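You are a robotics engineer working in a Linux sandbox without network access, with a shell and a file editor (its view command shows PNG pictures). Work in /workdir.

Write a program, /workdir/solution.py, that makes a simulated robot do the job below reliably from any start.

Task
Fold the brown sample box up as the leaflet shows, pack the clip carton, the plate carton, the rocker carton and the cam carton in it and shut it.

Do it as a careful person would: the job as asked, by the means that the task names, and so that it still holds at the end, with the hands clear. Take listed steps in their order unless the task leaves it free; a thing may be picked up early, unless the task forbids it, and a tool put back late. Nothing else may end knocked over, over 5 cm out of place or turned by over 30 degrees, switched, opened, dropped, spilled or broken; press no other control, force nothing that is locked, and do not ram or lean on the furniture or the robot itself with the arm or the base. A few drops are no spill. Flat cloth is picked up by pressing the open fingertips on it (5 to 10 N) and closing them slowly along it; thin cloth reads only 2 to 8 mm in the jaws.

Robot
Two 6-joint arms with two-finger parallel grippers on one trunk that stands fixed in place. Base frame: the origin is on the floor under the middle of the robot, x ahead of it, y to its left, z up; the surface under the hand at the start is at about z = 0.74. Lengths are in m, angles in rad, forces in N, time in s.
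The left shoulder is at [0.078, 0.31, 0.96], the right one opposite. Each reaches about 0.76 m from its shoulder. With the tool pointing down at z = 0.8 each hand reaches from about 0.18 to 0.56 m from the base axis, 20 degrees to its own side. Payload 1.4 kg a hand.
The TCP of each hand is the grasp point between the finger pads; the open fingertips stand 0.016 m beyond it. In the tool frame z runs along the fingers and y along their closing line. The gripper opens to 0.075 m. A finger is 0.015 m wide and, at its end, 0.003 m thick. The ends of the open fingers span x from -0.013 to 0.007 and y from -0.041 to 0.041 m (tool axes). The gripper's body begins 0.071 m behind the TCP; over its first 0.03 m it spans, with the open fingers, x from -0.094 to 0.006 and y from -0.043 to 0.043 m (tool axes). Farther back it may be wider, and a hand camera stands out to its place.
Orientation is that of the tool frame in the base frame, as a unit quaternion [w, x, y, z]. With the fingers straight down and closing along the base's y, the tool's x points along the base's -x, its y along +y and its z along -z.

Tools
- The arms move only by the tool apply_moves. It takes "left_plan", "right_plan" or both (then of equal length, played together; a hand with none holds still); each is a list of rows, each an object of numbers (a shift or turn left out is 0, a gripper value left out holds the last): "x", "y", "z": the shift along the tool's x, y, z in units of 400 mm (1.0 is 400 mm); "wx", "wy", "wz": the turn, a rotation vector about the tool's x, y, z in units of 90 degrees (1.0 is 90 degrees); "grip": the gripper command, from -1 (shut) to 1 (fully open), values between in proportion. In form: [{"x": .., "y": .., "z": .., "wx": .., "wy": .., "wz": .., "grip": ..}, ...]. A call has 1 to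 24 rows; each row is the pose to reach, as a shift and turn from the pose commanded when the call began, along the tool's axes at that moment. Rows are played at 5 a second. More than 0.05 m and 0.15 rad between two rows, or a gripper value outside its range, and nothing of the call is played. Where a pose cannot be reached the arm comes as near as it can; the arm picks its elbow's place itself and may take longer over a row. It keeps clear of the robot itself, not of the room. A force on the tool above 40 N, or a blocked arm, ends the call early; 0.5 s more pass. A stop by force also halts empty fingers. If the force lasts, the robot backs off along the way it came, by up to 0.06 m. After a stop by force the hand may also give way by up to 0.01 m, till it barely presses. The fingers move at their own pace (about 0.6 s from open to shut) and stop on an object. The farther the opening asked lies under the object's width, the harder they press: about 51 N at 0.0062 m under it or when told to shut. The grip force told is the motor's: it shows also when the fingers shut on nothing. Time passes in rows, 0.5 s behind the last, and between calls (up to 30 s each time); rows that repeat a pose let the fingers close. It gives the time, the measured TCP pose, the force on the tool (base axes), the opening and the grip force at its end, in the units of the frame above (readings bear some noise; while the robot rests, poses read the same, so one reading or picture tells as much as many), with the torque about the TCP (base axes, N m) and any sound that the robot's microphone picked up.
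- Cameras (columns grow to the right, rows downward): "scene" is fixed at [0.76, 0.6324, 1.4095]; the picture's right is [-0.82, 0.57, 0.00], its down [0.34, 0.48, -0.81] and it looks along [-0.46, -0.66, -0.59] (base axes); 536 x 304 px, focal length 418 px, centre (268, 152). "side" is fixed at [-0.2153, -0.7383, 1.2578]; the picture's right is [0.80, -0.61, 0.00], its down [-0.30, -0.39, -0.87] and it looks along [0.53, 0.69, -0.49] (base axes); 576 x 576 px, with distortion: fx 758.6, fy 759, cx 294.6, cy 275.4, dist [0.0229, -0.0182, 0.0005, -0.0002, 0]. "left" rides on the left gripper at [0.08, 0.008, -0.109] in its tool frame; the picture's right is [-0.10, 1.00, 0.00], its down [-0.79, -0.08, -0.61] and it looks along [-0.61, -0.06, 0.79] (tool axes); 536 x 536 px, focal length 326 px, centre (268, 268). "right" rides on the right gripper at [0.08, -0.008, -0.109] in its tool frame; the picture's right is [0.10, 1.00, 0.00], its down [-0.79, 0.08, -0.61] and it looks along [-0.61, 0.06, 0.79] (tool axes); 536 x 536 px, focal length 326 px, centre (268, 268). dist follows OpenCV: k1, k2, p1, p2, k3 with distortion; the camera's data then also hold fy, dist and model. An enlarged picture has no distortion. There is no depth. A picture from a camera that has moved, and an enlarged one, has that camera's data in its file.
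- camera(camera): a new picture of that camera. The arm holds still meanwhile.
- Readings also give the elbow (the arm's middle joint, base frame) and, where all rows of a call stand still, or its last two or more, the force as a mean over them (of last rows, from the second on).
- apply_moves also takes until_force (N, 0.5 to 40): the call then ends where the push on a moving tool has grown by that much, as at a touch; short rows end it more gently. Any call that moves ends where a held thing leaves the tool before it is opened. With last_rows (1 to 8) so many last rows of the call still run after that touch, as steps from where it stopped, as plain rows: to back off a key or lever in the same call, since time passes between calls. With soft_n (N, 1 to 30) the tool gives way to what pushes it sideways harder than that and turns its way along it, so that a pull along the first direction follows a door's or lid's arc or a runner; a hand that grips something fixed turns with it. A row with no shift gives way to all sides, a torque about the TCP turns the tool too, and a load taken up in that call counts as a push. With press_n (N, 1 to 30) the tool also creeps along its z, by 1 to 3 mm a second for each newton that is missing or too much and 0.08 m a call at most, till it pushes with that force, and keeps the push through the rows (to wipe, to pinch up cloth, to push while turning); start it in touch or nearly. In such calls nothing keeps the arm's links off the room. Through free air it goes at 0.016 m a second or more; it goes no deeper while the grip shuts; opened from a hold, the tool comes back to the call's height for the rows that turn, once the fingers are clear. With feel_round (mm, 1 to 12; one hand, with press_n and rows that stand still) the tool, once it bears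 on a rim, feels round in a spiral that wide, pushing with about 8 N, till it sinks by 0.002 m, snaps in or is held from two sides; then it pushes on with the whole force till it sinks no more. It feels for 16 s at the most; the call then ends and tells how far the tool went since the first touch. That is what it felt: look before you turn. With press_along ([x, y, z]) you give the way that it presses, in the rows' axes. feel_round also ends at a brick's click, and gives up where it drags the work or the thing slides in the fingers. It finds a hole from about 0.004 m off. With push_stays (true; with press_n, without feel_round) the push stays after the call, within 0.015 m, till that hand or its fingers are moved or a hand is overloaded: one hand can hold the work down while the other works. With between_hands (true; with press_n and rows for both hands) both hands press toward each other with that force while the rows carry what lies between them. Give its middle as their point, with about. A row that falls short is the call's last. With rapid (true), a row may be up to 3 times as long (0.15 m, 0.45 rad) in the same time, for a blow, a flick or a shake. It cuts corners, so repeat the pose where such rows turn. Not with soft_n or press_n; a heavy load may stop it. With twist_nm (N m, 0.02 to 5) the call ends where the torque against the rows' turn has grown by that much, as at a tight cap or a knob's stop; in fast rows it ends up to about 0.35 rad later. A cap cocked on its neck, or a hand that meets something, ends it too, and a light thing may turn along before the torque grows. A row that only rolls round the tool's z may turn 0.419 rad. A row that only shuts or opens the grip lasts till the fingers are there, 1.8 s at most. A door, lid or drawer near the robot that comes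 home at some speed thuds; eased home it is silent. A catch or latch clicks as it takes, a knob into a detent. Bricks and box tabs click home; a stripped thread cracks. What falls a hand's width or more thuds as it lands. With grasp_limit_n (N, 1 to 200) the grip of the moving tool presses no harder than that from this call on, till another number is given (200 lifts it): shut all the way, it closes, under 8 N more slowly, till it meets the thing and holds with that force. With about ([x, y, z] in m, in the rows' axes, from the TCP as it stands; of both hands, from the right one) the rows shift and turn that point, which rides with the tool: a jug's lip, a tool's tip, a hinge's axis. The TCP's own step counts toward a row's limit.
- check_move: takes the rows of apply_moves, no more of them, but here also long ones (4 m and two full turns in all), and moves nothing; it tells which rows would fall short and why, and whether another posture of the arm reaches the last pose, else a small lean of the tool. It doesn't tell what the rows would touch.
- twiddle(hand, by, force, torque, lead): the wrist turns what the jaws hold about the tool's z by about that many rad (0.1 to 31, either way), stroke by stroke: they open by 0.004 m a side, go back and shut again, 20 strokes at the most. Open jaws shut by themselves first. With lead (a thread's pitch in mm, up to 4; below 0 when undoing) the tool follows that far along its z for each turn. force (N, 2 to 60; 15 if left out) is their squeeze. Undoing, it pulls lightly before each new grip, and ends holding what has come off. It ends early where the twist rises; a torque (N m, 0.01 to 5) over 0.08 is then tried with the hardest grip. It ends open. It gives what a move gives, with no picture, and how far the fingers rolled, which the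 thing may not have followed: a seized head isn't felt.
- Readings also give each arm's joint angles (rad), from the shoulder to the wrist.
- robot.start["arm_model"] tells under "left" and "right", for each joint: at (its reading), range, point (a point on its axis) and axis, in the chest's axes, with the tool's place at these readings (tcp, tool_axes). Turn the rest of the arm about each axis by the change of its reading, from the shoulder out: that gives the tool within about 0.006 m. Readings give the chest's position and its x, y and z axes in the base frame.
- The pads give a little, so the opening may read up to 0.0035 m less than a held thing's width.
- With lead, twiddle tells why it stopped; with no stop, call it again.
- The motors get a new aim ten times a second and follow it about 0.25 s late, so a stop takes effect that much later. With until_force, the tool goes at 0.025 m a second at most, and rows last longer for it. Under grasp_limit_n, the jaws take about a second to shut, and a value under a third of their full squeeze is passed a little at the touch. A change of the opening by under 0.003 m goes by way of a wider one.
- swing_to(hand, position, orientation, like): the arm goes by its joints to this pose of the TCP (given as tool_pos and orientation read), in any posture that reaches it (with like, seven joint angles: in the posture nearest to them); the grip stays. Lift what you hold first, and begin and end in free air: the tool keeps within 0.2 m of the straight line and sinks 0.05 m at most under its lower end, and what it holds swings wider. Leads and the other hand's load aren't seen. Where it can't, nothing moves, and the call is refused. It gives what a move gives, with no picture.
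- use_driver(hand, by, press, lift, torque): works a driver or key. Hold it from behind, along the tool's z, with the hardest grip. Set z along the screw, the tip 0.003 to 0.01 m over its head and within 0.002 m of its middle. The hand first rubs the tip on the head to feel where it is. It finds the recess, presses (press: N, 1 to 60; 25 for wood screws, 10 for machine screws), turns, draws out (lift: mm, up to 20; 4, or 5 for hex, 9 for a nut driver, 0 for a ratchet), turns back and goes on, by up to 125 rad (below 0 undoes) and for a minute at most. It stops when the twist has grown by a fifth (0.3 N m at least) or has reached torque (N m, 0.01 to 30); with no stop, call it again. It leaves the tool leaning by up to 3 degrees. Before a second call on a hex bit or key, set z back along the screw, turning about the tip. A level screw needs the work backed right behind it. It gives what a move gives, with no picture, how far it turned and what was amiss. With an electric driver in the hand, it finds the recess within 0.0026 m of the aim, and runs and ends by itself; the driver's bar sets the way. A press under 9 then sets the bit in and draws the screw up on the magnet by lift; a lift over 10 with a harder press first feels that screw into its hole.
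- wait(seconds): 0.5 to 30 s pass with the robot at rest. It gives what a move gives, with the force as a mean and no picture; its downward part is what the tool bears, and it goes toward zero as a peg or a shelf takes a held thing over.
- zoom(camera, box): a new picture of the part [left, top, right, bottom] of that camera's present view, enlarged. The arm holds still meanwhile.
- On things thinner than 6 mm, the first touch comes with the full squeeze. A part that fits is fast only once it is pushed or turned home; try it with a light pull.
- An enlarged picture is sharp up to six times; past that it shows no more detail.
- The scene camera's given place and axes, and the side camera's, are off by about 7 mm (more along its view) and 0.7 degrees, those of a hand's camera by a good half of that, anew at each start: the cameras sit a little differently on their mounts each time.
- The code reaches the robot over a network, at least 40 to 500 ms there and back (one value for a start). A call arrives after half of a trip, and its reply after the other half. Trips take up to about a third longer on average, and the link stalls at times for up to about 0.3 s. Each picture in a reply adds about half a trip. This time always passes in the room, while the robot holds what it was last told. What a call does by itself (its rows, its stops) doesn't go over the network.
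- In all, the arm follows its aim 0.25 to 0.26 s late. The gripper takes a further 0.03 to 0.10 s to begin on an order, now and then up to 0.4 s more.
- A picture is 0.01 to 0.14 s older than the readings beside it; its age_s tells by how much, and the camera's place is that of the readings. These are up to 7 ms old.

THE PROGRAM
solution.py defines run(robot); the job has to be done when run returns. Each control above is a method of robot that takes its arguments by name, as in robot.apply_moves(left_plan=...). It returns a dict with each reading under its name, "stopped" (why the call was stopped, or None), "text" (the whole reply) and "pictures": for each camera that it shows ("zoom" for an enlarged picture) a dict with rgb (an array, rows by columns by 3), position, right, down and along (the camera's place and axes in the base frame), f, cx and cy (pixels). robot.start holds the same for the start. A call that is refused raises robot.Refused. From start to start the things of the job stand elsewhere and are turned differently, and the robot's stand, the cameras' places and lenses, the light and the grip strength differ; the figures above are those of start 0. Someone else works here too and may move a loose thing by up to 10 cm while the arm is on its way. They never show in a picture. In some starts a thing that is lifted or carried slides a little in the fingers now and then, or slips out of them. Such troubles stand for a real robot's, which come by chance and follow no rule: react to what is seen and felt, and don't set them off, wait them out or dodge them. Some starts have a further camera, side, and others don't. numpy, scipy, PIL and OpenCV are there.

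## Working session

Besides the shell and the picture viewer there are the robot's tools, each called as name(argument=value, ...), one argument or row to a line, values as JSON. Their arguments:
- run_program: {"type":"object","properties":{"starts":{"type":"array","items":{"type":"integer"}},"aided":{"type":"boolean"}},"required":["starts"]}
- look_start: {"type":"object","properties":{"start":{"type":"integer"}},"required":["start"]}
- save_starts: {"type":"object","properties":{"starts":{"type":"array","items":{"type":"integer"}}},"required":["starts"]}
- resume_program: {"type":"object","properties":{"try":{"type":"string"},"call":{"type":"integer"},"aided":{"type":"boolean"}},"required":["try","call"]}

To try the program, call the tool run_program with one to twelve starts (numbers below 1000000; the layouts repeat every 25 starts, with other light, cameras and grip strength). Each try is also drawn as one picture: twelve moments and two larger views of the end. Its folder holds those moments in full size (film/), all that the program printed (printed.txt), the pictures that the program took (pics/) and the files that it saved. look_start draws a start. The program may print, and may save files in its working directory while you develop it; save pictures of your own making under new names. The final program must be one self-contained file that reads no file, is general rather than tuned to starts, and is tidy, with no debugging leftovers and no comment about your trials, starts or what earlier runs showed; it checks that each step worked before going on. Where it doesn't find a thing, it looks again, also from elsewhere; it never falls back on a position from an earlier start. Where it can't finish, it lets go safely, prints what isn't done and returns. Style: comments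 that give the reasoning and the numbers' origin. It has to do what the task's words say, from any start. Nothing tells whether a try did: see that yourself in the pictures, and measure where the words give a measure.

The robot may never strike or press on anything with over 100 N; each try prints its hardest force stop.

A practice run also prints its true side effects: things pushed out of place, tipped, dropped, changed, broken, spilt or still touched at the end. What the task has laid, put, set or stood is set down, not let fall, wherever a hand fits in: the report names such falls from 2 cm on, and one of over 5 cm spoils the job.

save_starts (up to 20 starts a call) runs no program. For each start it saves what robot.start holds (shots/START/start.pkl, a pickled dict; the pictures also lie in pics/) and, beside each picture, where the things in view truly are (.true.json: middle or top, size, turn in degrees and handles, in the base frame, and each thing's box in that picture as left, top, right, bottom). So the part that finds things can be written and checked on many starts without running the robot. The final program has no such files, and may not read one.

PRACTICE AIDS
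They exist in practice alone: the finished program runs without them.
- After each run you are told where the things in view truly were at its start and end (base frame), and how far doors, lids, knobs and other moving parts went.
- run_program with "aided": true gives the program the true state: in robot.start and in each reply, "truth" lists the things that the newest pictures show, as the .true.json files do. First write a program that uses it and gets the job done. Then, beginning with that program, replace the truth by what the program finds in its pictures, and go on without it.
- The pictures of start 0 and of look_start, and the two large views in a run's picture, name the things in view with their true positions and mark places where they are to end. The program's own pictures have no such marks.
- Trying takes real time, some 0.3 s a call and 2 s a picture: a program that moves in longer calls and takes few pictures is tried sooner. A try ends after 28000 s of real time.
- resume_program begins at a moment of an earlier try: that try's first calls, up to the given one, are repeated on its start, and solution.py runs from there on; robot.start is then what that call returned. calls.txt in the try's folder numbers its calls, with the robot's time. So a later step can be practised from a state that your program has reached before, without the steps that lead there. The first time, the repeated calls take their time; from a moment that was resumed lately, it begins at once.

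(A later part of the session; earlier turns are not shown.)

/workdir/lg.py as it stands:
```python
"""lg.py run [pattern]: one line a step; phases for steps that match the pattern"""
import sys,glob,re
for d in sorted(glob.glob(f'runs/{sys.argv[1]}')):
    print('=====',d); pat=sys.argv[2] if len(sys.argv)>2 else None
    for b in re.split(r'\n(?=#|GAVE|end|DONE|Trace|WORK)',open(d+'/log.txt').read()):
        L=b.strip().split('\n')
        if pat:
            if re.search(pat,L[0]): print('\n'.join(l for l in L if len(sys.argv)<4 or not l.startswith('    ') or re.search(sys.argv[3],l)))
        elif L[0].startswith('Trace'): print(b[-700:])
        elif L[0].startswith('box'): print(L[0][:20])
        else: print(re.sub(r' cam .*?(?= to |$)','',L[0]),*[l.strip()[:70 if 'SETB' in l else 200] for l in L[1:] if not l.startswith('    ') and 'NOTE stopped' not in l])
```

```bash
cd /workdir && python3 lg.py '059_start10[01]' | cut -c1-190 | head -70
```

```text
===== runs/059_start100
NOTE the Rforearm leant on something, up to 13 N box 316,-194,-48 {clip: 492,-2,-18, plate: 351,59,123, rocker: 542,71,10, cam: 445,104,-44}
#62 Carry clip r23 to 285,-500,0 => 282,-496,-1 {}
#75 Carry plate l20 to 555,310,0 => 549,311,1 {}
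#87 Carry rocker l31 to 570,220,0 => 567,223,2 {}
#99 Carry to 600,115,0 => 595,115,-4 {}
#111 Slide box l32 to 420,60,-10 => 391,13,-39 {}
#133 Pinch Rside r12 => 389,11,-39 {Rside: 17}
#149 Pinch Rside r13 => 399,1,-41 {Rside: 26}
#164 Pinch Rside r30 => 398,4,-40 {Rside: 41}
#177 Pinch Rside r34 => 399,2,-41 {Rside: 64}
#192 Pinch Rside r35 => 399,3,-40 {Rside: 74}
#208 Pinch Rside r34 => 399,3,-40 {Rside: 78}
#225 Pinch Lside r48 => 401,1,-41 {Lside: 16}
#237 Pinch Lside r51 => 396,3,-40 {Lside: 30}
#249 Pinch Lside r47 => 395,6,-40 {Lside: 62}
#263 Pinch Lside r26 => 395,5,-40 {Lside: 75}
#278 Pinch Lside r29 => 394,4,-40 {Lside: 78}
#292 Slide box l30 to 420,60,-10 => 411,50,-32 {}
#310 Slide box l32 to 420,60,-10 => 413,55,-30 {}
#325 Slide box l37 to 420,60,-10 => 414,56,-29 {}
#340 Slide box l37 to 420,60,-10 => 414,56,-29 {}
#355 Carry rocker l10 to 300,-305,0 REPLAN => 566,224,0 {}
#359 Carry rocker l10 to 300,-305,0 => 304,-306,0 {}
#371 Slide box l37 to 420,60,-10 => 414,57,-29 {}
#387 Slide box l37 to 420,60,-10 => 414,57,-29 {}
#402 Slide box l37 to 420,60,-10 => 415,57,-29 {}
#417 Slide box l37 to 420,60,-10 => 413,58,-28 {}
#432 Slide box l32 to 420,60,-10 => 414,58,-28 {}
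GAVE UP too many (Slide, box)
end 773s real 839s calls 449
===== runs/059_start101
box 364,-128,-48 {cl
#59 Pinch Rside r35 => 365,-128,-48 {Rside: 19}
#73 Pinch Rside r42 => 371,-134,-49 {Rside: 29}
#87 Pinch Rside r46 => 372,-138,-49 {Rside: 61}
#102 Pinch Rside r51 => 374,-138,-49 {Rside: 74}
#117 Pinch Rside r50 => 373,-138,-49 {Rside: 78}
#132 Pinch Lside r21 => 370,-136,-49 {Lside: 18}
#147 Pinch Lside r25 => 366,-136,-49 {Lside: 31}
#162 Pinch Lside r28 => 366,-135,-49 {Lside: 64}
#177 Pinch Lside r47 => 366,-135,-49 {Lside: 76}
#191 Carry plate r21 to 375,-470,0 => 376,-471,0 {}
#206 Slide box l32 to 380,-30,-20 => 369,-40,-34 {}
#223 Slide box l30 to 380,-30,-20 => 378,-31,-31 {}
#241 Slide box l37 to 380,-30,-20 => 378,-31,-31 {}
#259 Slide box l37 to 380,-30,-20 => 378,-30,-31 {}
#277 Slide box l37 to 380,-30,-20 => 379,-30,-31 {}
#295 Slide box l37 to 380,-30,-20 => 379,-30,-31 {}
#313 Slide box l37 to 380,-30,-20 => 379,-30,-30 {}
#331 Slide box l37 to 380,-30,-20 => 379,-30,-30 {}
#349 Slide box l37 to 380,-30,-20 => 379,-30,-30 {}
#367 Slide box l37 to 380,-30,-20 => 379,-30,-30 {}
GAVE UP too many (Slide, box)
end 630s real 766s calls 386
```

```bash
cd /workdir && cat src/50_steps.py
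```

```text
# ---------------------------------------------------------------- the folding steps

def stays(bent):
    """Where a crease comes to rest after it was bent so far: it gives back 24 degrees and a good quarter of the rest."""
    return max(0.0, 0.73 * (bent - 24))


def jaw_axes(out, sense, tilt, lean):
    """Tool axes for jaws that close across a crease. out leads from the inner finger to the outer one; tilt
    raises the outer finger; lean turns the hand about the closing line, toward its camera."""
    y, z = sense * (out * cos(tilt) + Z * sin(tilt)), out * sin(tilt) - Z * cos(tilt)
    return np.array([np.cross(y, z), y, z]).T @ rot(-Y * lean * DEG)


class Step:
    """A piece of work on the box: its folds before, those that change, the ways to do it and the help it needs."""

    moves = np.eye(4)[None]  # where the step takes its keys along to, in the box frame
    keeps_off = BEHIND_FINGERS  # the balls that must not meet the box
    final = True  # whether it is to take its panel all the way
    sprung = {}  # where the card springs back to if it doesn't catch

    def __init__(self, name, folds, result, choice, helps=()):
        self.name, self.folds, self.result, self.choice, self.helps = name, dict(folds), result, choice, helps

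    def ways(self, *styles):
        return Choice([self.way(*style) for style in itertools.product(*styles)])


class Pinch(Step):
    """Bend a panel at the blank's rim with one hand.

    The inner fingertip pins the blank behind the crease while the outer one presses on the panel's edge.
    Tilting the hand about the inner tip then lifts the edge by friction. From a panel that already stands
    high enough, shutting the jaws goes on to fold it over. A flat panel takes three pinches.
    """

    PRESS = 22  # N; with less the inner tip slides

    def __init__(self, folds, name):
        panel, angle, crease = PANELS[name], max(0, folds[name]), PANELS[name].crease
        if name == "inner wall":
            angle, crease = angle + folds["wall top"], PANELS["wall top"].crease
        self.out, self.length, self.angle = panel.out, panel.edge - crease, angle
        self.middle = panel.out * crease + (-205 * Y if "wing" in name else 0)
        self.rise = self.length * sin(angle)
        self.inset = min(31 if angle < 10 else 52, FULL_GAP - 5 - self.length * cos(angle))
        self.tilt = 30 if angle > 10 or self.length > 40 else 27
        # From a lower start the edge meets the rubber pad too squarely to slide along it.
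        self.folding = angle > 29 and name != "inner wall"
        self.bent = self.tilt + self.span(self.tilt)[0]
        self.final = name == "inner wall" or self.folding and (self.inset >= 42 or "flap" in name)
        if self.folding:
            # A short inset leaves the fingertip no lever. At 135 degrees a side's ears run into the blank.
            # The flap has to stay springy, since only its push on the inner wall keeps the lid shut.
            self.bent = 108 if "flap" in name else 125 if self.inset < 42 else 152 if "side" in name else 178
        ways = self.ways((1, -1), (0, 8, 16))
        result = {name: min(stays(135) if "side" in name else 90, stays(self.bent))}
        super().__init__(name, folds, {"wall top": 16} if name == "inner wall" else result, ways)

    def span(self, tilt):
        """The angle between panel and closing line, and the opening, while the edge sticks to the finger."""
        steep = math.asin(min(0.9, (self.rise + self.inset * sin(tilt)) / self.length)) / DEG
        steep = max(steep, self.angle)
        return steep, self.length * cos(steep) + self.inset * cos(tilt)

    def way(self, sense, lean):
        def at(tilt, gap, press=0, grip=None, pull=0, share=0, height=CARD):
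            tip = np.array([7 if lean else 0, -sense * gap / 2, TIP])
            return key(jaw_axes(self.out, sense, tilt, lean), tip, self.middle - self.inset * self.out + height * Z,
                       gap, grip, -press * Z - pull * self.out, tip + share * sense * gap * Y)

        # At a flat panel the outer tip goes down onto the table, a card's thickness lower, and bears some of the press.
        low, share = (-2.3, 0.12) if self.angle < 10 else (0, 0)
        first, last = self.span(0)[1], self.span(self.tilt)[1]
        phases = {
            "above": [at(low, FULL_GAP, height=70)],
            "near": [at(low, FULL_GAP, height=max(15, self.rise + 10))],
            "press": [at(low, FULL_GAP), at(low, FULL_GAP, 6, share=share), at(low, FULL_GAP, self.PRESS, share=share)],
            "grip": [at(low, gap, self.PRESS, share=share) for gap in np.arange(70, first, -5)]
            + [at(low, first, self.PRESS, first - 10, 3, share)] * 3,
            "lift": [at(tilt, self.span(tilt)[1], self.PRESS, self.span(tilt)[1] - 20, 5 - 5 * tilt / self.tilt)
                     for tilt in np.linspace(low + 5, self.tilt, 6)],
        }
        if self.folding:
            # Once the panel lies flat on the outer finger, that finger's tip goes round the crease with it.
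            def beyond(angle, pull):
                radius = self.inset * sin(self.tilt)
                ahead, up = self.inset + radius * cos(angle), radius * sin(angle)
                gap = math.hypot(ahead, up)
                return at(math.atan2(up, ahead) / DEG, gap, self.PRESS, gap - 2, pull, -0.3 * cos(angle))

            shutting = np.linspace(last - 15, self.inset * cos(self.tilt), 4)
            fold = [at(self.tilt, gap, self.PRESS, gap - 3, 5) for gap in shutting]
            fold += [beyond(angle, 6 * sin(angle)) for angle in np.linspace(90 + self.tilt, self.bent, 5)]
            phases["fold"] = fold + fold[-1:] * 7 + [at(self.tilt, gap, self.PRESS) for gap in (last - 10, last, last + 5)]
        phases["open"] = [at(self.tilt, FULL_GAP, self.PRESS / 2)]
        phases["leave"] = [at(self.tilt, FULL_GAP, height=15), at(10, FULL_GAP, height=75)]
        return Way(phases, lean * 4e-4)

    def run(self, hands):
        hands.go("near")
        hands.go("press", 5)
        # A flat edge needs a hard squeeze to stick to the finger; later on that would only shift the blank.
        hands.go("grip", 40, grasp_limit_n=18 if self.angle < 10 else 9)
        hands.go("lift", 40)
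        if self.folding:
            hands.go("fold", 40, grasp_limit_n=20)
        hands.go("open", 6)
        hands.go("leave")


@functools.lru_cache
def holds(ear):
    """Ways to grip an ear's side at its other end and to press it on the table."""
    away, across, ways = -PANELS[ear].out, PANELS[PANELS[ear].parent].out, []
    for sense, lean in itertools.product((1, -1), (-15, 0, 15, 28, 40)):
        R = rot(np.cross(Z, across) * Ear.SIDE_LEAN * DEG) @ facing(bearing(sense * away), lean, bearing(away))
        fingers = (finger_points(R, 3, 22) - (0, 0, TIP)) @ R.T
        place = (64 - (fingers @ away).max()) * away + (HALF_BASE + 2.5) * across + 25 * Z
        wide, shut = (key(R, (0, 0, TIP), place, *jaws) for jaws in ((40,), (3, 0, -8 * Z)))
        ways.append(Way({"above": [raised(wide, 60)], "down": [shut]}, abs(lean) * 1e-4))
    return Choice(ways)


class Ear(Step):
    """Sweep an ear round with the shut fingers. The other hand holds the side, which is limp and would only tip."""

    SIDE_LEAN = 6  # degrees outward, which keeps the ear's lower edge off the blank
    HEIGHT = 18  # of the fingertips

    def __init__(self, folds, name):
        panel = PANELS[name]
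        self.along, self.across = panel.out, PANELS[panel.parent].out
        self.corner = (HALF_BASE + 3) * self.across + panel.crease * self.along
        self.radius, self.first = panel.edge - panel.crease - 18, min(folds[name], 80) - 22
        # A back ear has to rest quite square, or the back wall jams under it; for that it is laid flat on its side.
        # A front ear that rests beyond square would be in the inner wall's way.
        self.last = 172 if "back" in name else 150
        ways = self.ways(range(0, 360, 45), [(0, 0), *itertools.product((20, 35), range(0, 360, 45))])
        result = {name: 92 if "back" in name else 85, panel.parent: folds[panel.parent]}
        super().__init__(name, folds, result, ways, [Help(holds(name), None, folds, BEHIND_FINGERS)])

    def ray(self, angle):
        return self.along * cos(angle) - self.across * sin(angle)

    def way(self, camera_side, leaning):
        R = facing(camera_side, *leaning)
        tip, points = lowest_corner(R, 4), finger_points(R, 4, WALL + 3 - self.HEIGHT)

        def at(angle, push=0):
            ahead = self.ray(angle + 90)
            touch = foremost(points, ahead @ R)
            place = self.corner + self.radius * self.ray(angle) - CARD / 2 * ahead + (self.HEIGHT + (touch - tip) @ R[2]) * Z
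            return key(R, touch, place, 4, force=push * ahead)

        sweep = [at(angle, 1.5) for angle in np.linspace(self.first + 22, self.last, 11)]
        # Fingers that pass close to the ear's crease catch on the side's end.
        clear = min(np.hypot(*(apply(k.T, points * MM) / MM - self.corner).T[:2]).min() for k in sweep[2:8])
        return Way({
            "above": [raised(at(self.first), 60)],
            "down": [at(self.first)],
            "sweep": sweep + [at(self.last, 2.5)] * 4,
            "leave": [at(140), at(115), raised(at(100), 60)],
        }, leaning[0] * 2e-4 + abs(heading(camera_side) @ self.across) * 0.003 + max(0, 22 - clear) * 1e-3)

    def run(self, hands):
        hands.go("down", 15)
        hands.go("sweep", 6)
        hands.go("leave", 15)


class Roll(Step):
    """Raise the front wall, roll the inner wall over the ears and press it home, while the other hand pins the base.

    The shut fingers get under the inner wall's lifted edge and take it up. Then the jaws open, the
    inner tip pushing the inner wall down while the outer one backs the front wall, and shut on both.
    """

    REACH = 36  # mm from the inner wall's crease to the fingertip; with less, the wall top would bend instead
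    sprung = {"front wall": 50, "wall top": 38, "inner wall": 68}

    def __init__(self, folds):
        self.wall, self.bent = folds["front wall"], folds["wall top"] + folds["inner wall"]
        ways = self.ways((1, -1), (5, 15, 28), (-35, -25), (48, 20, -35))
        result = {name: 90 for name in PANELS if "front" in name or "side" in name or name in self.sprung}
        # The fingertips' long side lies across the wall's top, so that they can't miss it.
        styles = itertools.product((-130, -110, -90, -70, -50, 50, 70, 90, 110, 130), range(-45, 46, 15), (-62, 62))
        seats = [pressing(facing(camera_side, lean, 0), (0, 0, TIP), (x, HALF_BASE - 2, WALL + 4), 8, abs(lean) * 2e-4)
                 for camera_side, lean, x in styles]
        helps = [Help(pins(((0, -30, CARD), (0, -15, CARD))), None, folds), Help(Choice(seats), ["held"], FLAT)]
        super().__init__("front wall", folds, result, ways, helps)

    def way(self, sense, lean, under, aside):
        def at(ahead, height, tilt, gap=3, force=(0, 0), grip=None):
            return key(jaw_axes(Y, sense, tilt, lean), (7, -sense * gap / 2, TIP), (-sense * aside, HALF_BASE + ahead, height),
                       gap, grip, (0, *force))

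        def beneath(wall, bent, reach):
            """Where the fingertip is when its back bears the inner wall; wall and wall top measure 52 mm."""
            ahead, height, _ = 52 * heading(wall) + reach * heading(wall + bent) + 3 * heading(wall + bent - 90)
            return ahead, max(height + CARD / 2, 4)

        def rising(wall, bent, reach, gap, push=2.5):
            """The inner wall gives by 18 degrees under the push; the fingertip trails, so it aims well inside the edge."""
            ahead, height = beneath(wall, max(bent, self.bent + min(18, wall - self.wall)), reach)
            return at(ahead, height, under, gap, push * unit((-height, ahead)))

        def rolled(angle, press, short=0):
            """The inner tip on the inner wall, which points so far below the level; the outer tip stays put."""
            ahead, height = -4 - self.REACH * cos(angle) - 4 * sin(angle), 54 - (self.REACH + 4) * sin(angle)
            gap = math.hypot(2 - ahead, height - 20)
            return at(ahead, height, math.atan2(20 - height, max(2 - ahead, 25)) / DEG, gap, (0, -press), gap - short)

        start, outside = beneath(self.wall - 12, self.bent, 32), beneath(self.wall, self.bent, WALL)[0] + 14
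        outside = max(outside, start[0])
        return Way({
            "above": [at(outside, start[1] + 65, under)],
            "down": [at(outside, start[1], under)],
            # The jaws open wide early, so that the outer tip comes at the front wall from outside and not from above.
            "raise": [at(*start, under)] + [rising(wall, 0, np.interp(wall, (30, 82), (24, 28)), np.interp(wall, (25, 65), (3, FULL_GAP)))
                                            for wall in np.linspace(self.wall, 82, 10)],
            "over": [rising(87, 58, 30, FULL_GAP, 3), rising(87, 76, 33, 62, 3), at(-34, 58, under, 50, (0, -4))],
            "tuck": [at(-38, 42, -30, 50, (0, -5))] * 2,
            "close": [rolled(30, 6), rolled(40, 7)],
            "push": [rolled(50, 8, 3), rolled(60, 8, 4), rolled(60, 8, 4)],
            "shut": [rolled(75, 8, 6), rolled(90, 8, 10), rolled(90, 8, 12), rolled(90, 8, 12)],
            "held": [at(-8.5, 22, 3, 10, (0, -4), 0)] * 2,
            "open": [at(-40, 22, 0, FULL_GAP)],
            "leave": [at(-40, 50, 0, FULL_GAP), at(-20, 100, 0, FULL_GAP)],
        }, abs(lean - 15) * 2e-4 + (under + 35) * 3e-4)

    def run(self, hands):
        hands.go("down")
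        hands.go("raise", 10)
        hands.go("over", 8)
        hands.expect_at("over", 16)
        hands.go("tuck", 5)
        hands.go("close", 4, grasp_limit_n=10)
        hands.go("push", 4, grasp_limit_n=25)
        hands.go("shut", 4, grasp_limit_n=200)
        hands.expect_gap(6)
        hands.go("held", 4, grasp_limit_n=25)
        # The tabs drop into their slots under a push from above, but only while the jaws squeeze lightly.
        for press in (14, 22, 30):
            if not hands.clicked:
                hands.press(1)
            for squeeze in (9, 5, 16, 7):
                if not hands.clicked:
                    hands.go("held", 4, grasp_limit_n=squeeze)
                    hands.bear_down(press)
        hands.dismiss("open", "leave")
        hands.go("open", 6)
        hands.go("leave")


def lid_point(back, lid, along, inward=0.0):
    """Where a point lies (y, z in mm) that is so far along the lid from its crease and so far off its inner face."""
    total = back + lid
    return np.array([-HALF_BASE - WALL * cos(back) - along * cos(total) + inward * sin(total),
                     CARD / 2 + WALL * sin(back) + along * sin(total) + inward * cos(total)])


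class LiftLid(Step):
    """Lift the lid by a wing, held so lightly that it swivels between the pads, so that it stays off the table."""

    UP = 68

    def __init__(self, folds):
        self.back = folds["back wall"]
        ways = self.ways((1, -1), (90, -90), (18, 30))
        helps = [Help(pins(((-30, 15, CARD), (30, 15, CARD))), None, {**folds, "back wall": self.UP + 5})]
        super().__init__("back wall", folds, {"back wall": 20}, ways, helps)

    def way(self, wing, camera_side, lean):
        def at(angle, gap, pull=0):
            R = facing(camera_side, lean * angle / self.UP, 90)
            return key(R, (0, 0, 8), (wing * 72.3, *lid_point(angle, 0, 95, 22)), gap, gap if gap > 3 else 0,
                       pull * (Z * cos(angle) + Y * sin(angle)))

        return Way({
            "above": [raised(at(self.back, 45), 60)],
            "down": [at(self.back, 45)],
            "grip": [at(self.back, 3)] * 3,
            "lift": [at(angle, 3, 2) for angle in np.linspace(self.back + 5, self.UP, 9)] + [at(self.UP, 3, 2)] * 10,
            "lower": [at(angle, 3) for angle in np.linspace(self.UP - 8, 25, 4)],
            "open": [at(25, 45)],
            "leave": [raised(at(25, 45), 55)],
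        }, lean * 2e-4)

    def run(self, hands):
        hands.go("down")
        hands.go("grip", 6, grasp_limit_n=10)
        hands.go("lift")
        hands.go("lower")
        hands.go("open", 10)
        hands.go("leave")


class Shut(Step):
    """Stand the back wall up and lay the lid over, its wings inside the sides and its flap inside the inner wall.

    The flap stands out too far to go in by itself. So while the rear fingertip takes the lid down,
    the front one curls the flap under until its edge is behind the inner wall.
    """

    ALONG = 109  # mm from the lid's crease to the rear fingertip
    sprung = {"back wall": 52, "lid": 54, "lid flap": 45}

    def __init__(self, folds):
        self.back, self.lid, self.flap = folds["back wall"], folds["lid"], folds["lid flap"]
        pin = Help(pins(tuple((x, y + 3, CARD + CARTON[2]) for x, y in SLOTS[2:]), 15),
                   ("above", "down", "raise", "over"), {**folds, "back wall": 90, "lid": 25})
        ways = self.ways((1, -1), (5, 20), (-35, 0, 35), (-40, -20))
        super().__init__("lid", folds, {"lid": 90, "back wall": 90, "lid flap": 85}, ways, [pin])

    def way(self, sense, lean, x, under):
        def cage(back, lid, push, depth=25, off=2, gap=60):
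            """The lid's end with its flap loosely between the jaws, its edge on the rear finger's pad."""
            total = back + lid
            R = jaw_axes(-Y, sense, np.clip(total - 105, under, 0), lean)
            return key(R, (0, sense * (gap / 2 - off), TIP - depth), (x, *lid_point(back, lid, LID)), gap,
                       force=push * (Y * sin(total) + Z * cos(total)))

        def on_top(lid, press, gap, tilt=0, pull=0, along=self.ALONG):
            """The rear fingertip on the lid."""
            return key(jaw_axes(-Y, sense, tilt, lean), (7, sense * gap / 2, TIP), (x, *lid_point(90, lid, along, -2)),
                       gap, force=-press * Z - pull * Y)

        def roof(lid, flap, reach=30, press=1.5):
            """The front fingertip on the flap, too."""
            ahead, inward = LID - self.ALONG + reach * cos(flap) + 2 * sin(flap), 2 + reach * sin(flap) - 2 * cos(flap)
            return on_top(lid, press, math.hypot(ahead, inward), math.atan2(inward, ahead) / DEG + lid - 90, 1.2)

        done = on_top(90, 0, 38, -15)
        return Way({
            "above": [raised(cage(self.back, self.lid, 0, -45, 15, FULL_GAP), 25)],
            "down": [cage(self.back, self.lid, 0, depth, 15, FULL_GAP) for depth in (-25, 25)],
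            "raise": [cage(angle, self.lid, 1.3) for angle in np.linspace(self.back, 90, 9)],
            "over": [cage(90, 10, 1.8), cage(90, 18, 1.8, gap=66), on_top(24, 2, FULL_GAP, along=116)],
            "wings": [on_top(lid, 2, FULL_GAP, along=along) for lid, along in ((30, 114), (40, 112), (50, 110), (62, 109))],
            "flap": [roof(62, flap) for flap in np.linspace(self.flap, 108, 7)]
            + [roof(lid, 108) for lid in (62, 62, 66, 70, 73, 76)]
            + [roof(79, 106, 26, 2), roof(81, 104, 20, 2.5), roof(81, 102, 12, 2.5), on_top(82, 2.5, 38, -15)],
            "home": [on_top(90, 6, 38, -15)] * 5,
            "leave": [done, raised(done, 60), raised(on_top(90, 0, 38, along=30), 160)],
        }, lean * 2e-4 + abs(x) * 1e-4 + (under + 40) * 3e-4)

    def run(self, hands):
        for phase in ("down", "raise", "over"):
            hands.go(phase, 15)
        hands.dismiss("wings", "flap", "home", "leave")
        hands.go("wings", 6, grasp_limit_n=15)
        hands.go("flap")
        hands.go("home", 6)
        hands.go("leave")


# ---------------------------------------------------------------- moving things

class Carry(Step):
    """Take a carton from one pose to another, both in the box frame."""

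    def __init__(self, folds, name, source, target):
        self.source, self.target = source, target
        super().__init__(name, folds, {}, self.ways((0, 90, 180, 270), (0, 180), (-15, 0, 15, 30, 45)))

    def way(self, turn, flip, lean):
        width = CARTON[0 if turn % 180 else 1]

        def at(carton, yaw, gap, grip=None, press=0):
            return key(carton[:3, :3] @ facing(yaw, lean), (0, 0, TIP - 6), carton[:3, 3] / MM + 11 * Z, gap, grip, -press * Z)

        take, put = at(self.source, turn, width, 0), at(self.target, turn + flip, width, 0)
        wide, loose = at(self.source, turn, width + 20), at(self.target, turn + flip, width + 7)
        return Way({
            "above": [raised(wide, 70)],
            "down": [wide],
            "grip": [take] * 3,
            "lift": [raised(take, 75)],
            "over": [raised(put, 75)],
            "lower": [raised(put, 8), at(self.target, turn + flip, width, 0, 2)],
            "open": [loose],
            "leave": [raised(loose, 70)],
        }, abs(lean) * 2e-4 + (0.015 if turn % 180 else 0))

    def run(self, hands):
        hands.go("down", 15)
        hands.expect_at("down", 11)
        hands.go("grip", 6, grasp_limit_n=25)
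        hands.go("lift", 15)
        hands.expect_gap(CARTON[1] - 5)
        try:
            hands.swing("over")
            hands.expect_gap(CARTON[1] - 5)
            if self.target[2, 3] > CARD / 2 * MM:
                hands.eyes.confirm(hands.side, "box")
            hands.go("lower", 8)
            hands.expect_at("lower", 12)
        except Setback:
            if hands.rig.arms[hands.side].gap > 15:
                hands.go("over", 15)
                hands.swing("lift")
                hands.go("grip", 8)
            raise
        hands.go("open")
        hands.go("leave", 15)


class Drag(Step):
    """Draw a carton that is too far off to be gripped over the table, with the hand stretched out on its side."""

    keeps_off = ALL_BALLS

    def __init__(self, folds, name, source, target, box):
        self.source, self.target, self.box = source, target, box
        self.moves = np.array([np.eye(4), target @ inv(source)])
        super().__init__(name, folds, {}, self.ways(SIDES, (-12, 0, 12), (-105, -85, -65, 65, 85, 105), (35, 48, 55, 60, 64)))

    def way(self, side, aside, camera_side, lean):
        home = bearing(apply(inv(self.box), ARM_BASE[side]) - self.source[:3, 3])
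        R = facing(home + aside + camera_side, lean, home + aside)
        # Pressed much farther ahead of its middle, the carton would tip up.
        return pressing(R, lowest_corner(R, 4), self.source[:3, 3] / MM + CARTON[2] * Z + 5 * heading(home), 4, lean * 1e-4, Z)

    def run(self, hands):
        hands.drag()


class Slide(Step):
    """Slide the blank over the table under a fingertip of each hand: the pads grip card twice as well as the table does."""

    keeps_off = ALL_BALLS

    def __init__(self, folds, move):
        self.moves = np.array([np.eye(4), move])
        front, rear = ((40, 110), (-30, -90, -150, -215)) if folds["front wall"] < 15 else ((20, -25), (-150, -215))
        front, rear = (pins(tuple((0, y, CARD) for y in ys), 6) for ys in (front, rear))
        super().__init__("box", folds, {}, front, [Help(rear, None, folds)])

    def run(self, hands):
        hands.drag()


class Shift(Step):
    """Slide the locked tray over the table, held by a side. A squeeze on the front wall would lift its tabs out."""

    def __init__(self, folds, move):
        self.moves = np.array([np.eye(4), move])
        super().__init__("box", folds, {}, self.ways((X, -X), (-25, 0, 25), (1, -1), (0, 15, 30)))

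    def way(self, out, along, sense, lean):
        place = HALF_BASE * out + along * Y + 27 * Z
        wide, shut = (key(jaw_axes(out, sense, 0, lean), (0, 0, TIP), place, *gap) for gap in ((32,), (3, 0)))
        return Way({"above": [raised(wide, 60)], "down": [wide], "grip": [shut] * 3, "leave": [wide] * 3 + [raised(wide, 60)]},
                   lean * 2e-4)

    def run(self, hands):
        hands.go("down", 15)
        hands.go("grip", 6, grasp_limit_n=20)
        hands.take_along({hands.side: hands.plan.way.phases["grip"][0]})
        hands.go("leave", 10)


def next_fold(folds, slack):
    """The leaflet's next step for a box that is folded so far; None once it is shut.

    slack tells for each panel how many degrees it may stay short, since it has not got further in earlier tries.
    """
    def short(wanted):
        return next((name for name, angle in wanted.items() if folds[name] < angle - slack[name]), None)

    if folds["back wall"] < 12:
        if max(folds[name] for name in PANELS if "ear" in name) < 25 and (name := short({"right side": 77, "left side": 77})):
            return Pinch(folds, name)
        if name := short({"left back ear": 85, "right back ear": 85}):
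            return Ear(folds, name)
    if folds["front wall"] < 15:
        if name := short({"left front ear": 74, "right front ear": 74}):
            return Ear(folds, name)
        if folds["front wall"] + folds["wall top"] + folds["inner wall"] < 15 - slack["inner wall"] / 1.5:
            return Pinch(folds, "inner wall")
    if not is_locked(folds):
        return Roll(folds)
    if folds["back wall"] < 12:
        name = short({"right lid wing": 83, "left lid wing": 83, "lid flap": 48})
        return Pinch(folds, name) if name else LiftLid(folds)
    return Shut(folds) if folds["back wall"] + folds["lid"] < 175 else None


def agenda(folds, slack):
    """All the steps that are left, if each goes as planned."""
    step = next_fold(folds, slack)
    return [step] + agenda({**folds, **step.result}, slack) if step else []
```

```bash
cd /workdir && cat src/70_job.py
```

```text
# ---------------------------------------------------------------- doing a step

class Mover:
    """Takes the arms through free air."""

    def __init__(self, robot):
        self.rig, self.scene = Rig(robot), Scene()
        self.arms = self.rig.arms
        self.planner = Planner(self.arms, self.scene)

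    def swing(self, side, goal):
        route = self.planner.route(side, goal)
        if route is None:
            raise Setback(f"no clear way for the {side} arm")
        for q in route:
            self.rig.swing(side, q)

    def make_room(self, side, needed):
        """Take an arm aside if it is near these balls of the other one."""
        if between(self.arms[side].balls[None], needed)[0] < 0.04:
            rests = self.planner.rests(side)
            room = np.minimum(between(balls(side, rests, FULL_GAP), needed) - 0.03,
                              self.planner.free_room(side, rests, FULL_GAP))
            self.swing(side, rests[np.minimum(room, 0.03).argmax()])

    def sweep_of(self, side, frames, keys):
        """The balls of an arm on its way to these keys and at them."""
        q = joints_for(side, np.array([self.arms[side].pose] + [frame @ k.T for frame in frames for k in keys]))
        return balls(side, np.vstack([np.linspace(q[0], q[1], 5)[1:], q[2:]]), FULL_GAP)

    def approach(self, side, frame, first):
        if first.grip < self.arms[side].grip:
            self.rig.set_grip(side, first.grip)
        self.swing(side, self.arms[side].aim(frame, first))
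        self.rig.set_grip(side, first.grip)

    def let_go(self):
        """After a stop: take the force off, open the jaws and lift the hands clear of the work."""
        def gently(arm, T, gap):
            with contextlib.suppress(Setback):
                self.rig.play({arm.side: [(T, gap)]}, 12)

        low = [arm for arm in self.arms.values() if arm.pose[2, 3] < TABLE + 0.1]
        for arm in low:
            gently(arm, arm.reading, arm.grip)
        for arm in sorted(low, key=lambda arm: -arm.gap):
            gap = FULL_GAP if arm.gap > 6 else 12
            gently(arm, arm.command, gap)
            for _ in range(3):
                if arm.pose[2, 3] < TABLE + 0.08:
                    gently(arm, pose(p=Z * (TABLE + 0.11 - arm.pose[2, 3])) @ arm.command, gap)


class Hands:
    """Both hands at work on one step."""

    FRICTION = 0.45  # of card on this table

    def __init__(self, mover, eyes, step, plan):
        self.mover, self.rig, self.eyes, self.step, self.plan = mover, mover.rig, eyes, step, plan
        self.frame, self.side, self.helper, self.pressing = mover.scene.box, plan.side, OTHER[plan.side], {}
        self.earlier_clicks = self.rig.clicks

    @property
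    def clicked(self):
        return self.rig.clicks > self.earlier_clicks

    def perform(self):
        """Do the step. False if a close look has shown that it must be planned anew."""
        side, way = (self.helper, self.plan.helps[0]) if self.plan.helps else (self.side, self.plan.way)
        self.mover.make_room(OTHER[side], self.mover.sweep_of(side, self.frame @ self.step.moves, [k for _, k in outline_of(way)]))
        self.arrive(side, way)
        if not self.eyes.confirm(side, self.step.name):
            return False
        if self.plan.helps:
            self.put_down(side, way)
            self.arrive(self.side, self.plan.way)
        self.step.run(self)
        if self.pressing:
            self.mover.make_room(self.side, self.sweep(self.helper, self.pressing[self.helper], "above"))
            self.let_up()
        return True

    def sweep(self, side, way, *phases):
        return self.mover.sweep_of(side, [self.frame], [k for phase, k in outline_of(way) if phase in phases or not phases])

    def arrive(self, side, way):
        self.mover.approach(side, self.frame, way.phases["above"][0])

    def go(self, phase, pace=25, **options):
        self.rig.go(self.frame, {self.side: self.plan.way.phases[phase]}, pace, **options)

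    def swing(self, phase):
        self.mover.swing(self.side, self.rig.arms[self.side].aim(self.frame, self.plan.way.phases[phase][-1]))

    def expect_gap(self, least):
        if self.rig.arms[self.side].gap < least:
            raise Setback(f"the {self.step.name} is not in the jaws")

    def expect_at(self, phase, within):
        k = self.plan.way.phases[phase][-1]
        if np.linalg.norm(apply(self.rig.arms[self.side].pose, k.at) - apply(self.frame @ k.T, k.at)) > within * MM:
            raise Setback(f"the fingers did not get {phase}")

    def put_down(self, side, way):
        self.pressing[side], (above,), (down,) = way, *way.phases.values()
        if down.grip < above.grip:
            self.rig.go(self.frame, {side: [above._replace(T=down.T)]}, 15)
            self.rig.go(self.frame, {side: [raised(down, 0)] * 3}, 6, grasp_limit_n=30)
        else:
            self.rig.go(self.frame, {side: [raised(down, 10)]})
        self.rig.go(self.frame, {side: [raised(down, 0), down._replace(force=down.force / 4), down]}, 6)

    def press(self, which):
        """The helping hand takes up one of its parts."""
        self.let_up()
        self.arrive(self.helper, self.plan.helps[which])
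        self.put_down(self.helper, self.plan.helps[which])

    def bear_down(self, force):
        self.rig.go(self.frame, {self.helper: [self.pressing[self.helper].phases["down"][0]._replace(force=-force * Z)]}, 6)

    def let_up(self):
        keys = {side: [raised(down, 0), *[above._replace(T=down.T)] * 4, above]
                for side, way in self.pressing.items() for (above,), (down,) in [way.phases.values()]}
        self.pressing = {}
        if keys:
            self.rig.go(self.frame, keys, 15)

    def dismiss(self, *phases):
        """The helping hand lets go and gets out of the way of these phases."""
        self.let_up()
        self.mover.make_room(self.helper, self.sweep(self.side, self.plan.way, *phases))

    def drag(self):
        self.put_down(self.side, self.plan.way)
        self.take_along({side: way.phases["down"][0] for side, way in self.pressing.items()})
        self.let_up()

    def take_along(self, downs):
        """Keep to these keys while their frame makes the step's move.

        The soft arms trail by centimetres, so they are led by the friction to expect and then by what is still missing.
        """
        def reached(side):
            return apply(inv(self.frame) @ self.rig.arms[side].pose, downs[side].at)

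        def along(side, part):
            k = downs[side]
            pull = -self.FRICTION * k.force[2] * unit(goals[side] - starts[side])
            return k._replace(T=pose(p=leads[side]) @ blend(np.eye(4), move, part) @ k.T, force=k.force + pull)

        move, starts = self.step.moves[-1], {side: reached(side) for side in downs}
        goals, leads = {side: apply(move, start) for side, start in starts.items()}, dict.fromkeys(downs, np.zeros(3))
        for parts in (np.linspace(0, 1, 5), [1], [1], [1]):
            self.rig.go(self.frame, {side: [along(side, part) for part in parts] for side in downs}, 8)
            missing = {side: (goals[side] - reached(side)) * (1, 1, 0) for side in downs}
            if not 0.003 < max(map(np.linalg.norm, missing.values())) < 0.05:
                break
            leads = {side: leads[side] + missing[side] for side in downs}
        self.frame = self.frame @ pose(p=-np.mean(list(missing.values()), 0)) @ move
        self.rig.go(self.frame, {side: [k] for side, k in downs.items()}, 10)


# ---------------------------------------------------------------- where to put things

def effort(box, place):
    """How far it is from one place of the box to another, with a turn counted as the way of the blank's ends."""
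    return np.dot(apart(box, place), (1, 0.2))


class Layout:
    """Finds places on the table for the box and the cartons."""

    BOX_PLACES = np.array([on_table(*place) for place in itertools.product(
        np.arange(0.26, 0.61, 0.02), np.arange(-0.3, 0.25, 0.03), range(-70, 31, 10))])[::2]
    CARTON_SPOTS = np.array([(x, y, TABLE) for x in np.arange(0.24, 0.68, 0.015) for y in np.arange(-0.5, 0.5, 0.015)])

    def __init__(self, planner):
        self.planner, self.scene = planner, planner.scene

    def is_free(self, boxes):
        """Whether the box would lie on the table and clear of all that is to stay as it is."""
        def placed(points):
            return points @ np.swapaxes(boxes[:, :3, :3], 1, 2) + boxes[:, None, :3, 3]

        ground, rim = self.scene.ground, placed(rim_points(np.eye(4), self.scene.folds)[::4])
        clear = np.minimum(ground.distance(rim), block_distance(rim, *BEAM)).min(1) > 0.008
        return clear & (ground.on_table(placed(np.outer((0.06, 0, -0.13), Y))) > (0.03, 0.05, 0.02)).all(1)

    def place_for(self, steps):
        """A place for the box at which the first of these steps can be done, and as many as may be after it."""
        def merit(place, room_of):
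            total, ease = 0, 1
            for step in steps:
                ease = min(ease, np.interp(room_of(step, place), (0, ROOM_NEEDED, 2 * ROOM_NEEDED, ROOM_WANTED), (0, 0.08, 0.8, 1)))
                total += ease
                if ease < 0.1:
                    break
            return total / (1 + effort(self.scene.box, place))

        def alone(step, place):
            rated = [self.planner.rate(step.choice, side, step, place, step.folds, step.keeps_off) for side in SIDES]
            return max([-1, *rated[0].room, *rated[1].room])

        # Planning the helping hand is slow, so it is left for the places that the working hand likes.
        steps = steps[:1] + list({step.name: step for step in steps[1:]}.values())
        places = self.BOX_PLACES[self.is_free(self.BOX_PLACES)]
        hopes, merits = np.array([merit(place, alone) for place in places]), np.zeros(len(places))
        for i in np.argsort(-hopes):
            if hopes[i] <= 1.1 * merits.max() or np.count_nonzero(merits > 0.7) > 20:
                break
            merits[i] = merit(places[i], lambda step, place: self.planner.plan(step, place).room)
        if not merits.any():
            raise Setback(f"the {steps[0].name} is out of reach wherever the box lies")
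        return places[merits.argmax()]

    def slides_toward(self, goal):
        """Slides with their plans that take the box to a goal, or only a part of the way; those with room first."""
        scene, tight = self.scene, []
        for part in (1, 0.7, 0.5, 0.35, 0.2):
            step = (Shift if is_locked(scene.folds) else Slide)(scene.folds, blend(np.eye(4), inv(scene.box) @ goal, part))
            plan = self.planner.plan(step, scene.box)
            if plan.room > ROOM_NEEDED:
                yield step, plan
            elif plan.room > 0:
                tight.append((step, plan))
        yield from tight

    def zone(self, step, plan, box):
        """Centres and radii of balls that fill the space which a step takes up just above the table."""
        parts = [(plan.side, plan.way)] + [(OTHER[plan.side], way) for way in plan.helps]
        keys = [(side, stacked([k for _, k in outline_of(way)])) for side, way in parts]
        centres = np.vstack([balls(side, joints_for(side, box @ move @ k.T), k.gap) for side, k in keys for move in step.moves])
        centres, radii = centres.reshape(-1, 3), np.tile(RADII, len(centres))
        if step.name == "box":
            rim = np.vstack([rim_points(box @ blend(*step.moves, part), step.folds)[::3] for part in np.linspace(0.25, 1, 4)])
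            centres, radii = np.vstack([centres, rim]), np.r_[radii, np.full(len(rim), 0.008)]
        low = centres[:, 2] - radii < TABLE + 0.03
        return centres[low], radii[low]

    def moves_of(self, name, merit_of):
        """Steps with their plans that take a carton to free spots on the table, the best spots first."""
        scene, spots = self.scene, self.CARTON_SPOTS
        source, others = scene.cartons[name], [(9, 9, 9)] + [T[:3, 3] for other, T in scene.cartons.items() if other != name]
        to_box = distance_to(footprint(folded(scene.box, scene.folds)))

        def room(points):
            return np.minimum.reduce([scene.ground.on_table(points), scene.ground.clearance(points),
                                      sample(to_box, cells_of(points)), cdist(points, others).min(1) - 0.035])

        def reach(points):
            return np.min([np.linalg.norm((points - base)[..., :2], axis=-1) for base in ARM_BASE.values()], 0)

        spots = spots[room(spots) > 0.045]
        awkward = np.maximum(abs(reach(spots) - 0.35) - 0.1, 0) + 0.1 * np.linalg.norm(spots - source[:3, 3], axis=1)
        merits = merit_of(spots) + np.minimum(room(spots), 0.07) - awkward
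        spots = [spots[i] for i in np.argsort(-merits) if np.isfinite(merits[i])]
        spots = spots[:30:3] + spots[30::1 + len(spots) // 30]
        carries = (Carry(scene.folds, name, inv(scene.box) @ source, inv(scene.box) @ on_table(*spot[:2], yaw))
                   for spot in spots for yaw in (0, -45, 45))
        drags = (Drag(scene.folds, name, inv(scene.box) @ source, inv(scene.box) @ pose(source[:3, :3], spot), scene.box)
                 for spot in sorted(spots, key=lambda spot: np.linalg.norm(spot - source[:3, 3]) + 3 * max(reach(spot), 0.48))
                 if reach(spot) < reach(source[:3, 3]) - 0.03 and room(np.linspace(source[:3, 3], spot, 12)[3:]).min() > 0.025)
        here = inv(scene.box) @ source
        can_grip = self.planner.plan(Carry(scene.folds, name, here, here), scene.box).room > ROOM_NEEDED
        for step in itertools.chain(carries if can_grip else (), drags):
            plan = self.planner.plan(step, scene.box)
            if plan.room > ROOM_NEEDED:
                yield step, plan

    def cleared(self, step, plan):
        """A step with its plan, or first a move for a carton that is in its way; None if there is no room for that."""
        def merit_of(spots):
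            room = (cdist(spots[:, :2], centres[:, :2]) - radii).min(1)
            return np.where(room > 0.04, np.minimum(room, 0.12), -np.inf)

        centres, radii = self.zone(step, plan, self.scene.box)
        blocking = [name for name, carton in self.scene.cartons.items()
                    if name not in self.scene.packed and carton_distance(centres, radii, carton).min(initial=1) < 0.003]
        return next((move for name in blocking for move in self.moves_of(name, merit_of)), None) if blocking else (step, plan)

    def packing(self):
        """The next move toward having all the cartons in the box."""
        scene, packed = self.scene, self.scene.packed
        slots = [pose(p=np.array((*slot, CARD)) * MM) for slot in SLOTS]
        slots.sort(key=lambda slot: min([1] + [apart(slot, carton)[0] for carton in packed.values()]))
        slots = slots[len(packed):]

        def stowing(name, source, box=scene.box):
            steps = [Carry(scene.folds, name, inv(box) @ source, slot) for slot in slots]
            return min(((step, self.planner.plan(step, box)) for step in steps), key=lambda move: move[1].cost)

        def nearness(spots):
            return -np.linalg.norm(spots - scene.box[:3, 3], axis=-1) / 2

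        loose = sorted(scene.cartons.keys() - packed.keys(), key=lambda name: -nearness(scene.cartons[name][:3, 3]))
        if not loose:
            raise Setback("not found: " + ", ".join(scene.missing))
        for least in (ROOM_NEEDED, 0):
            for name in loose:
                step, plan = stowing(name, scene.cartons[name])
                if plan.room > least:
                    return step, plan
            for name in loose:
                for step, plan in itertools.islice(self.moves_of(name, nearness), 25):
                    if isinstance(step, Drag) or stowing(name, scene.box @ step.target)[1].room > 2 * ROOM_NEEDED:
                        return step, plan
        for place in sorted(self.BOX_PLACES[self.is_free(self.BOX_PLACES)], key=lambda place: effort(scene.box, place))[10::8]:
            if stowing(loose[0], scene.cartons[loose[0]], place)[1].room > 2 * ROOM_NEEDED:
                for move in filter(None, itertools.starmap(self.cleared, self.slides_toward(place))):
                    return move
        raise Setback("out of reach: " + ", ".join(loose))


# ---------------------------------------------------------------- the job

class Job:
    MOST_STEPS, MOST_SETBACKS = 130, 6  # about 55 steps are usual

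    def __init__(self, robot):
        self.mover = Mover(robot)
        self.scene, self.planner = self.mover.scene, self.mover.planner
        self.eyes, self.layout = Eyes(self.mover), Layout(self.planner)
        self.place, self.slack, self.tried, self.has_bearings = None, dict(FLAT), [], False

    def plan(self, step):
        """A step that has to be repeated is done in another way than before, if a good one is left."""
        for name, index in self.tried:
            step.choice.dislike[index if name == step.name else []] += 0.006
        return self.planner.plan(step, self.scene.box)

    def options(self, steps):
        """Ways to get on with the first of these steps: on the spot, or after sliding the box."""
        here = self.plan(steps[0])
        if here.room > ROOM_NEEDED:
            yield steps[0], here
        if self.place is None or self.planner.plan(steps[0], self.place).room < ROOM_NEEDED:
            self.place = self.layout.place_for(steps)
        if effort(self.scene.box, self.place) > 0.01 or here.room < 0:
            yield from self.layout.slides_toward(self.place)
        if here.room > 0:
            yield steps[0], here

    def choose(self, steps):
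        if isinstance(steps[0], Shut) and len(self.scene.packed) < len(CARTON_COLOURS):
            for name in self.scene.missing:
                self.eyes.search_for(name)
            return self.layout.packing()
        for step, plan in self.options(steps):
            if move := self.layout.cleared(step, plan):
                return move
        raise Setback(f"there is no room to work on the {steps[0].name}")

    def attempt(self, step, plan):
        """Do a step, and see what has come of it."""
        scene, done = self.scene, False
        guesses = [numbers_of(scene.box, {**scene.folds, **other}) for other in ({}, step.sprung)]
        try:
            if not Hands(self.mover, self.eyes, step, plan).perform():
                return
            done = True
        except Setback as setback:
            print(f"Setback at the {step.name}: {setback}")
            self.mover.let_go()
        if step.name in scene.cartons:
            places = [scene.cartons[step.name], scene.box @ step.target]
            scene.cartons[step.name] = places[done]
            self.eyes.look_at_carton(step.name, places[not done], blend(*places, 0.5))
        elif done:
            scene.folds.update(step.result)
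            scene.move_box(scene.box @ step.moves[-1])
        if step.name in PANELS:
            self.slack[step.name] = min(self.slack[step.name] + 1.5 * step.final, 9)
            if not (done and isinstance(step, Pinch)):
                self.tried += [(step.name, i) for i, way in enumerate(step.choice.ways) if way is plan.way]
        if step.name not in CARTON_COLOURS or not done:
            self.eyes.look_at_box(guesses, list(step.result))

    def work(self):
        if self.has_bearings:
            self.eyes.look_at_box([], [name for name in PANELS if self.scene.folds[name] > 5])
        else:
            self.eyes.get_bearings()
            self.has_bearings = True
        for _ in range(self.MOST_STEPS):
            if steps := agenda(self.scene.folds, self.slack):
                self.attempt(*self.choose(steps))

    def finish(self):
        """Take the hands away, and tell what is left undone."""
        self.mover.let_go()
        for side in SIDES:
            with contextlib.suppress(Setback):
                self.mover.swing(side, self.planner.rests(side)[4])
        left = [f"the {name} is not packed" for name in CARTON_COLOURS if name not in self.scene.packed]
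        left += dict.fromkeys(f"the {step.name} is not folded home" for step in agenda(self.scene.folds, self.slack))
        print("Not done: " + "; ".join(left) if left else "The box is folded, packed and shut.")


def run(robot):
    job = Job(robot)
    try:
        for _ in range(Job.MOST_SETBACKS):
            try:
                job.work()
                break
            except Setback as setback:
                print(f"Setback: {setback}")
                job.mover.let_go()
    finally:
        job.finish()
```

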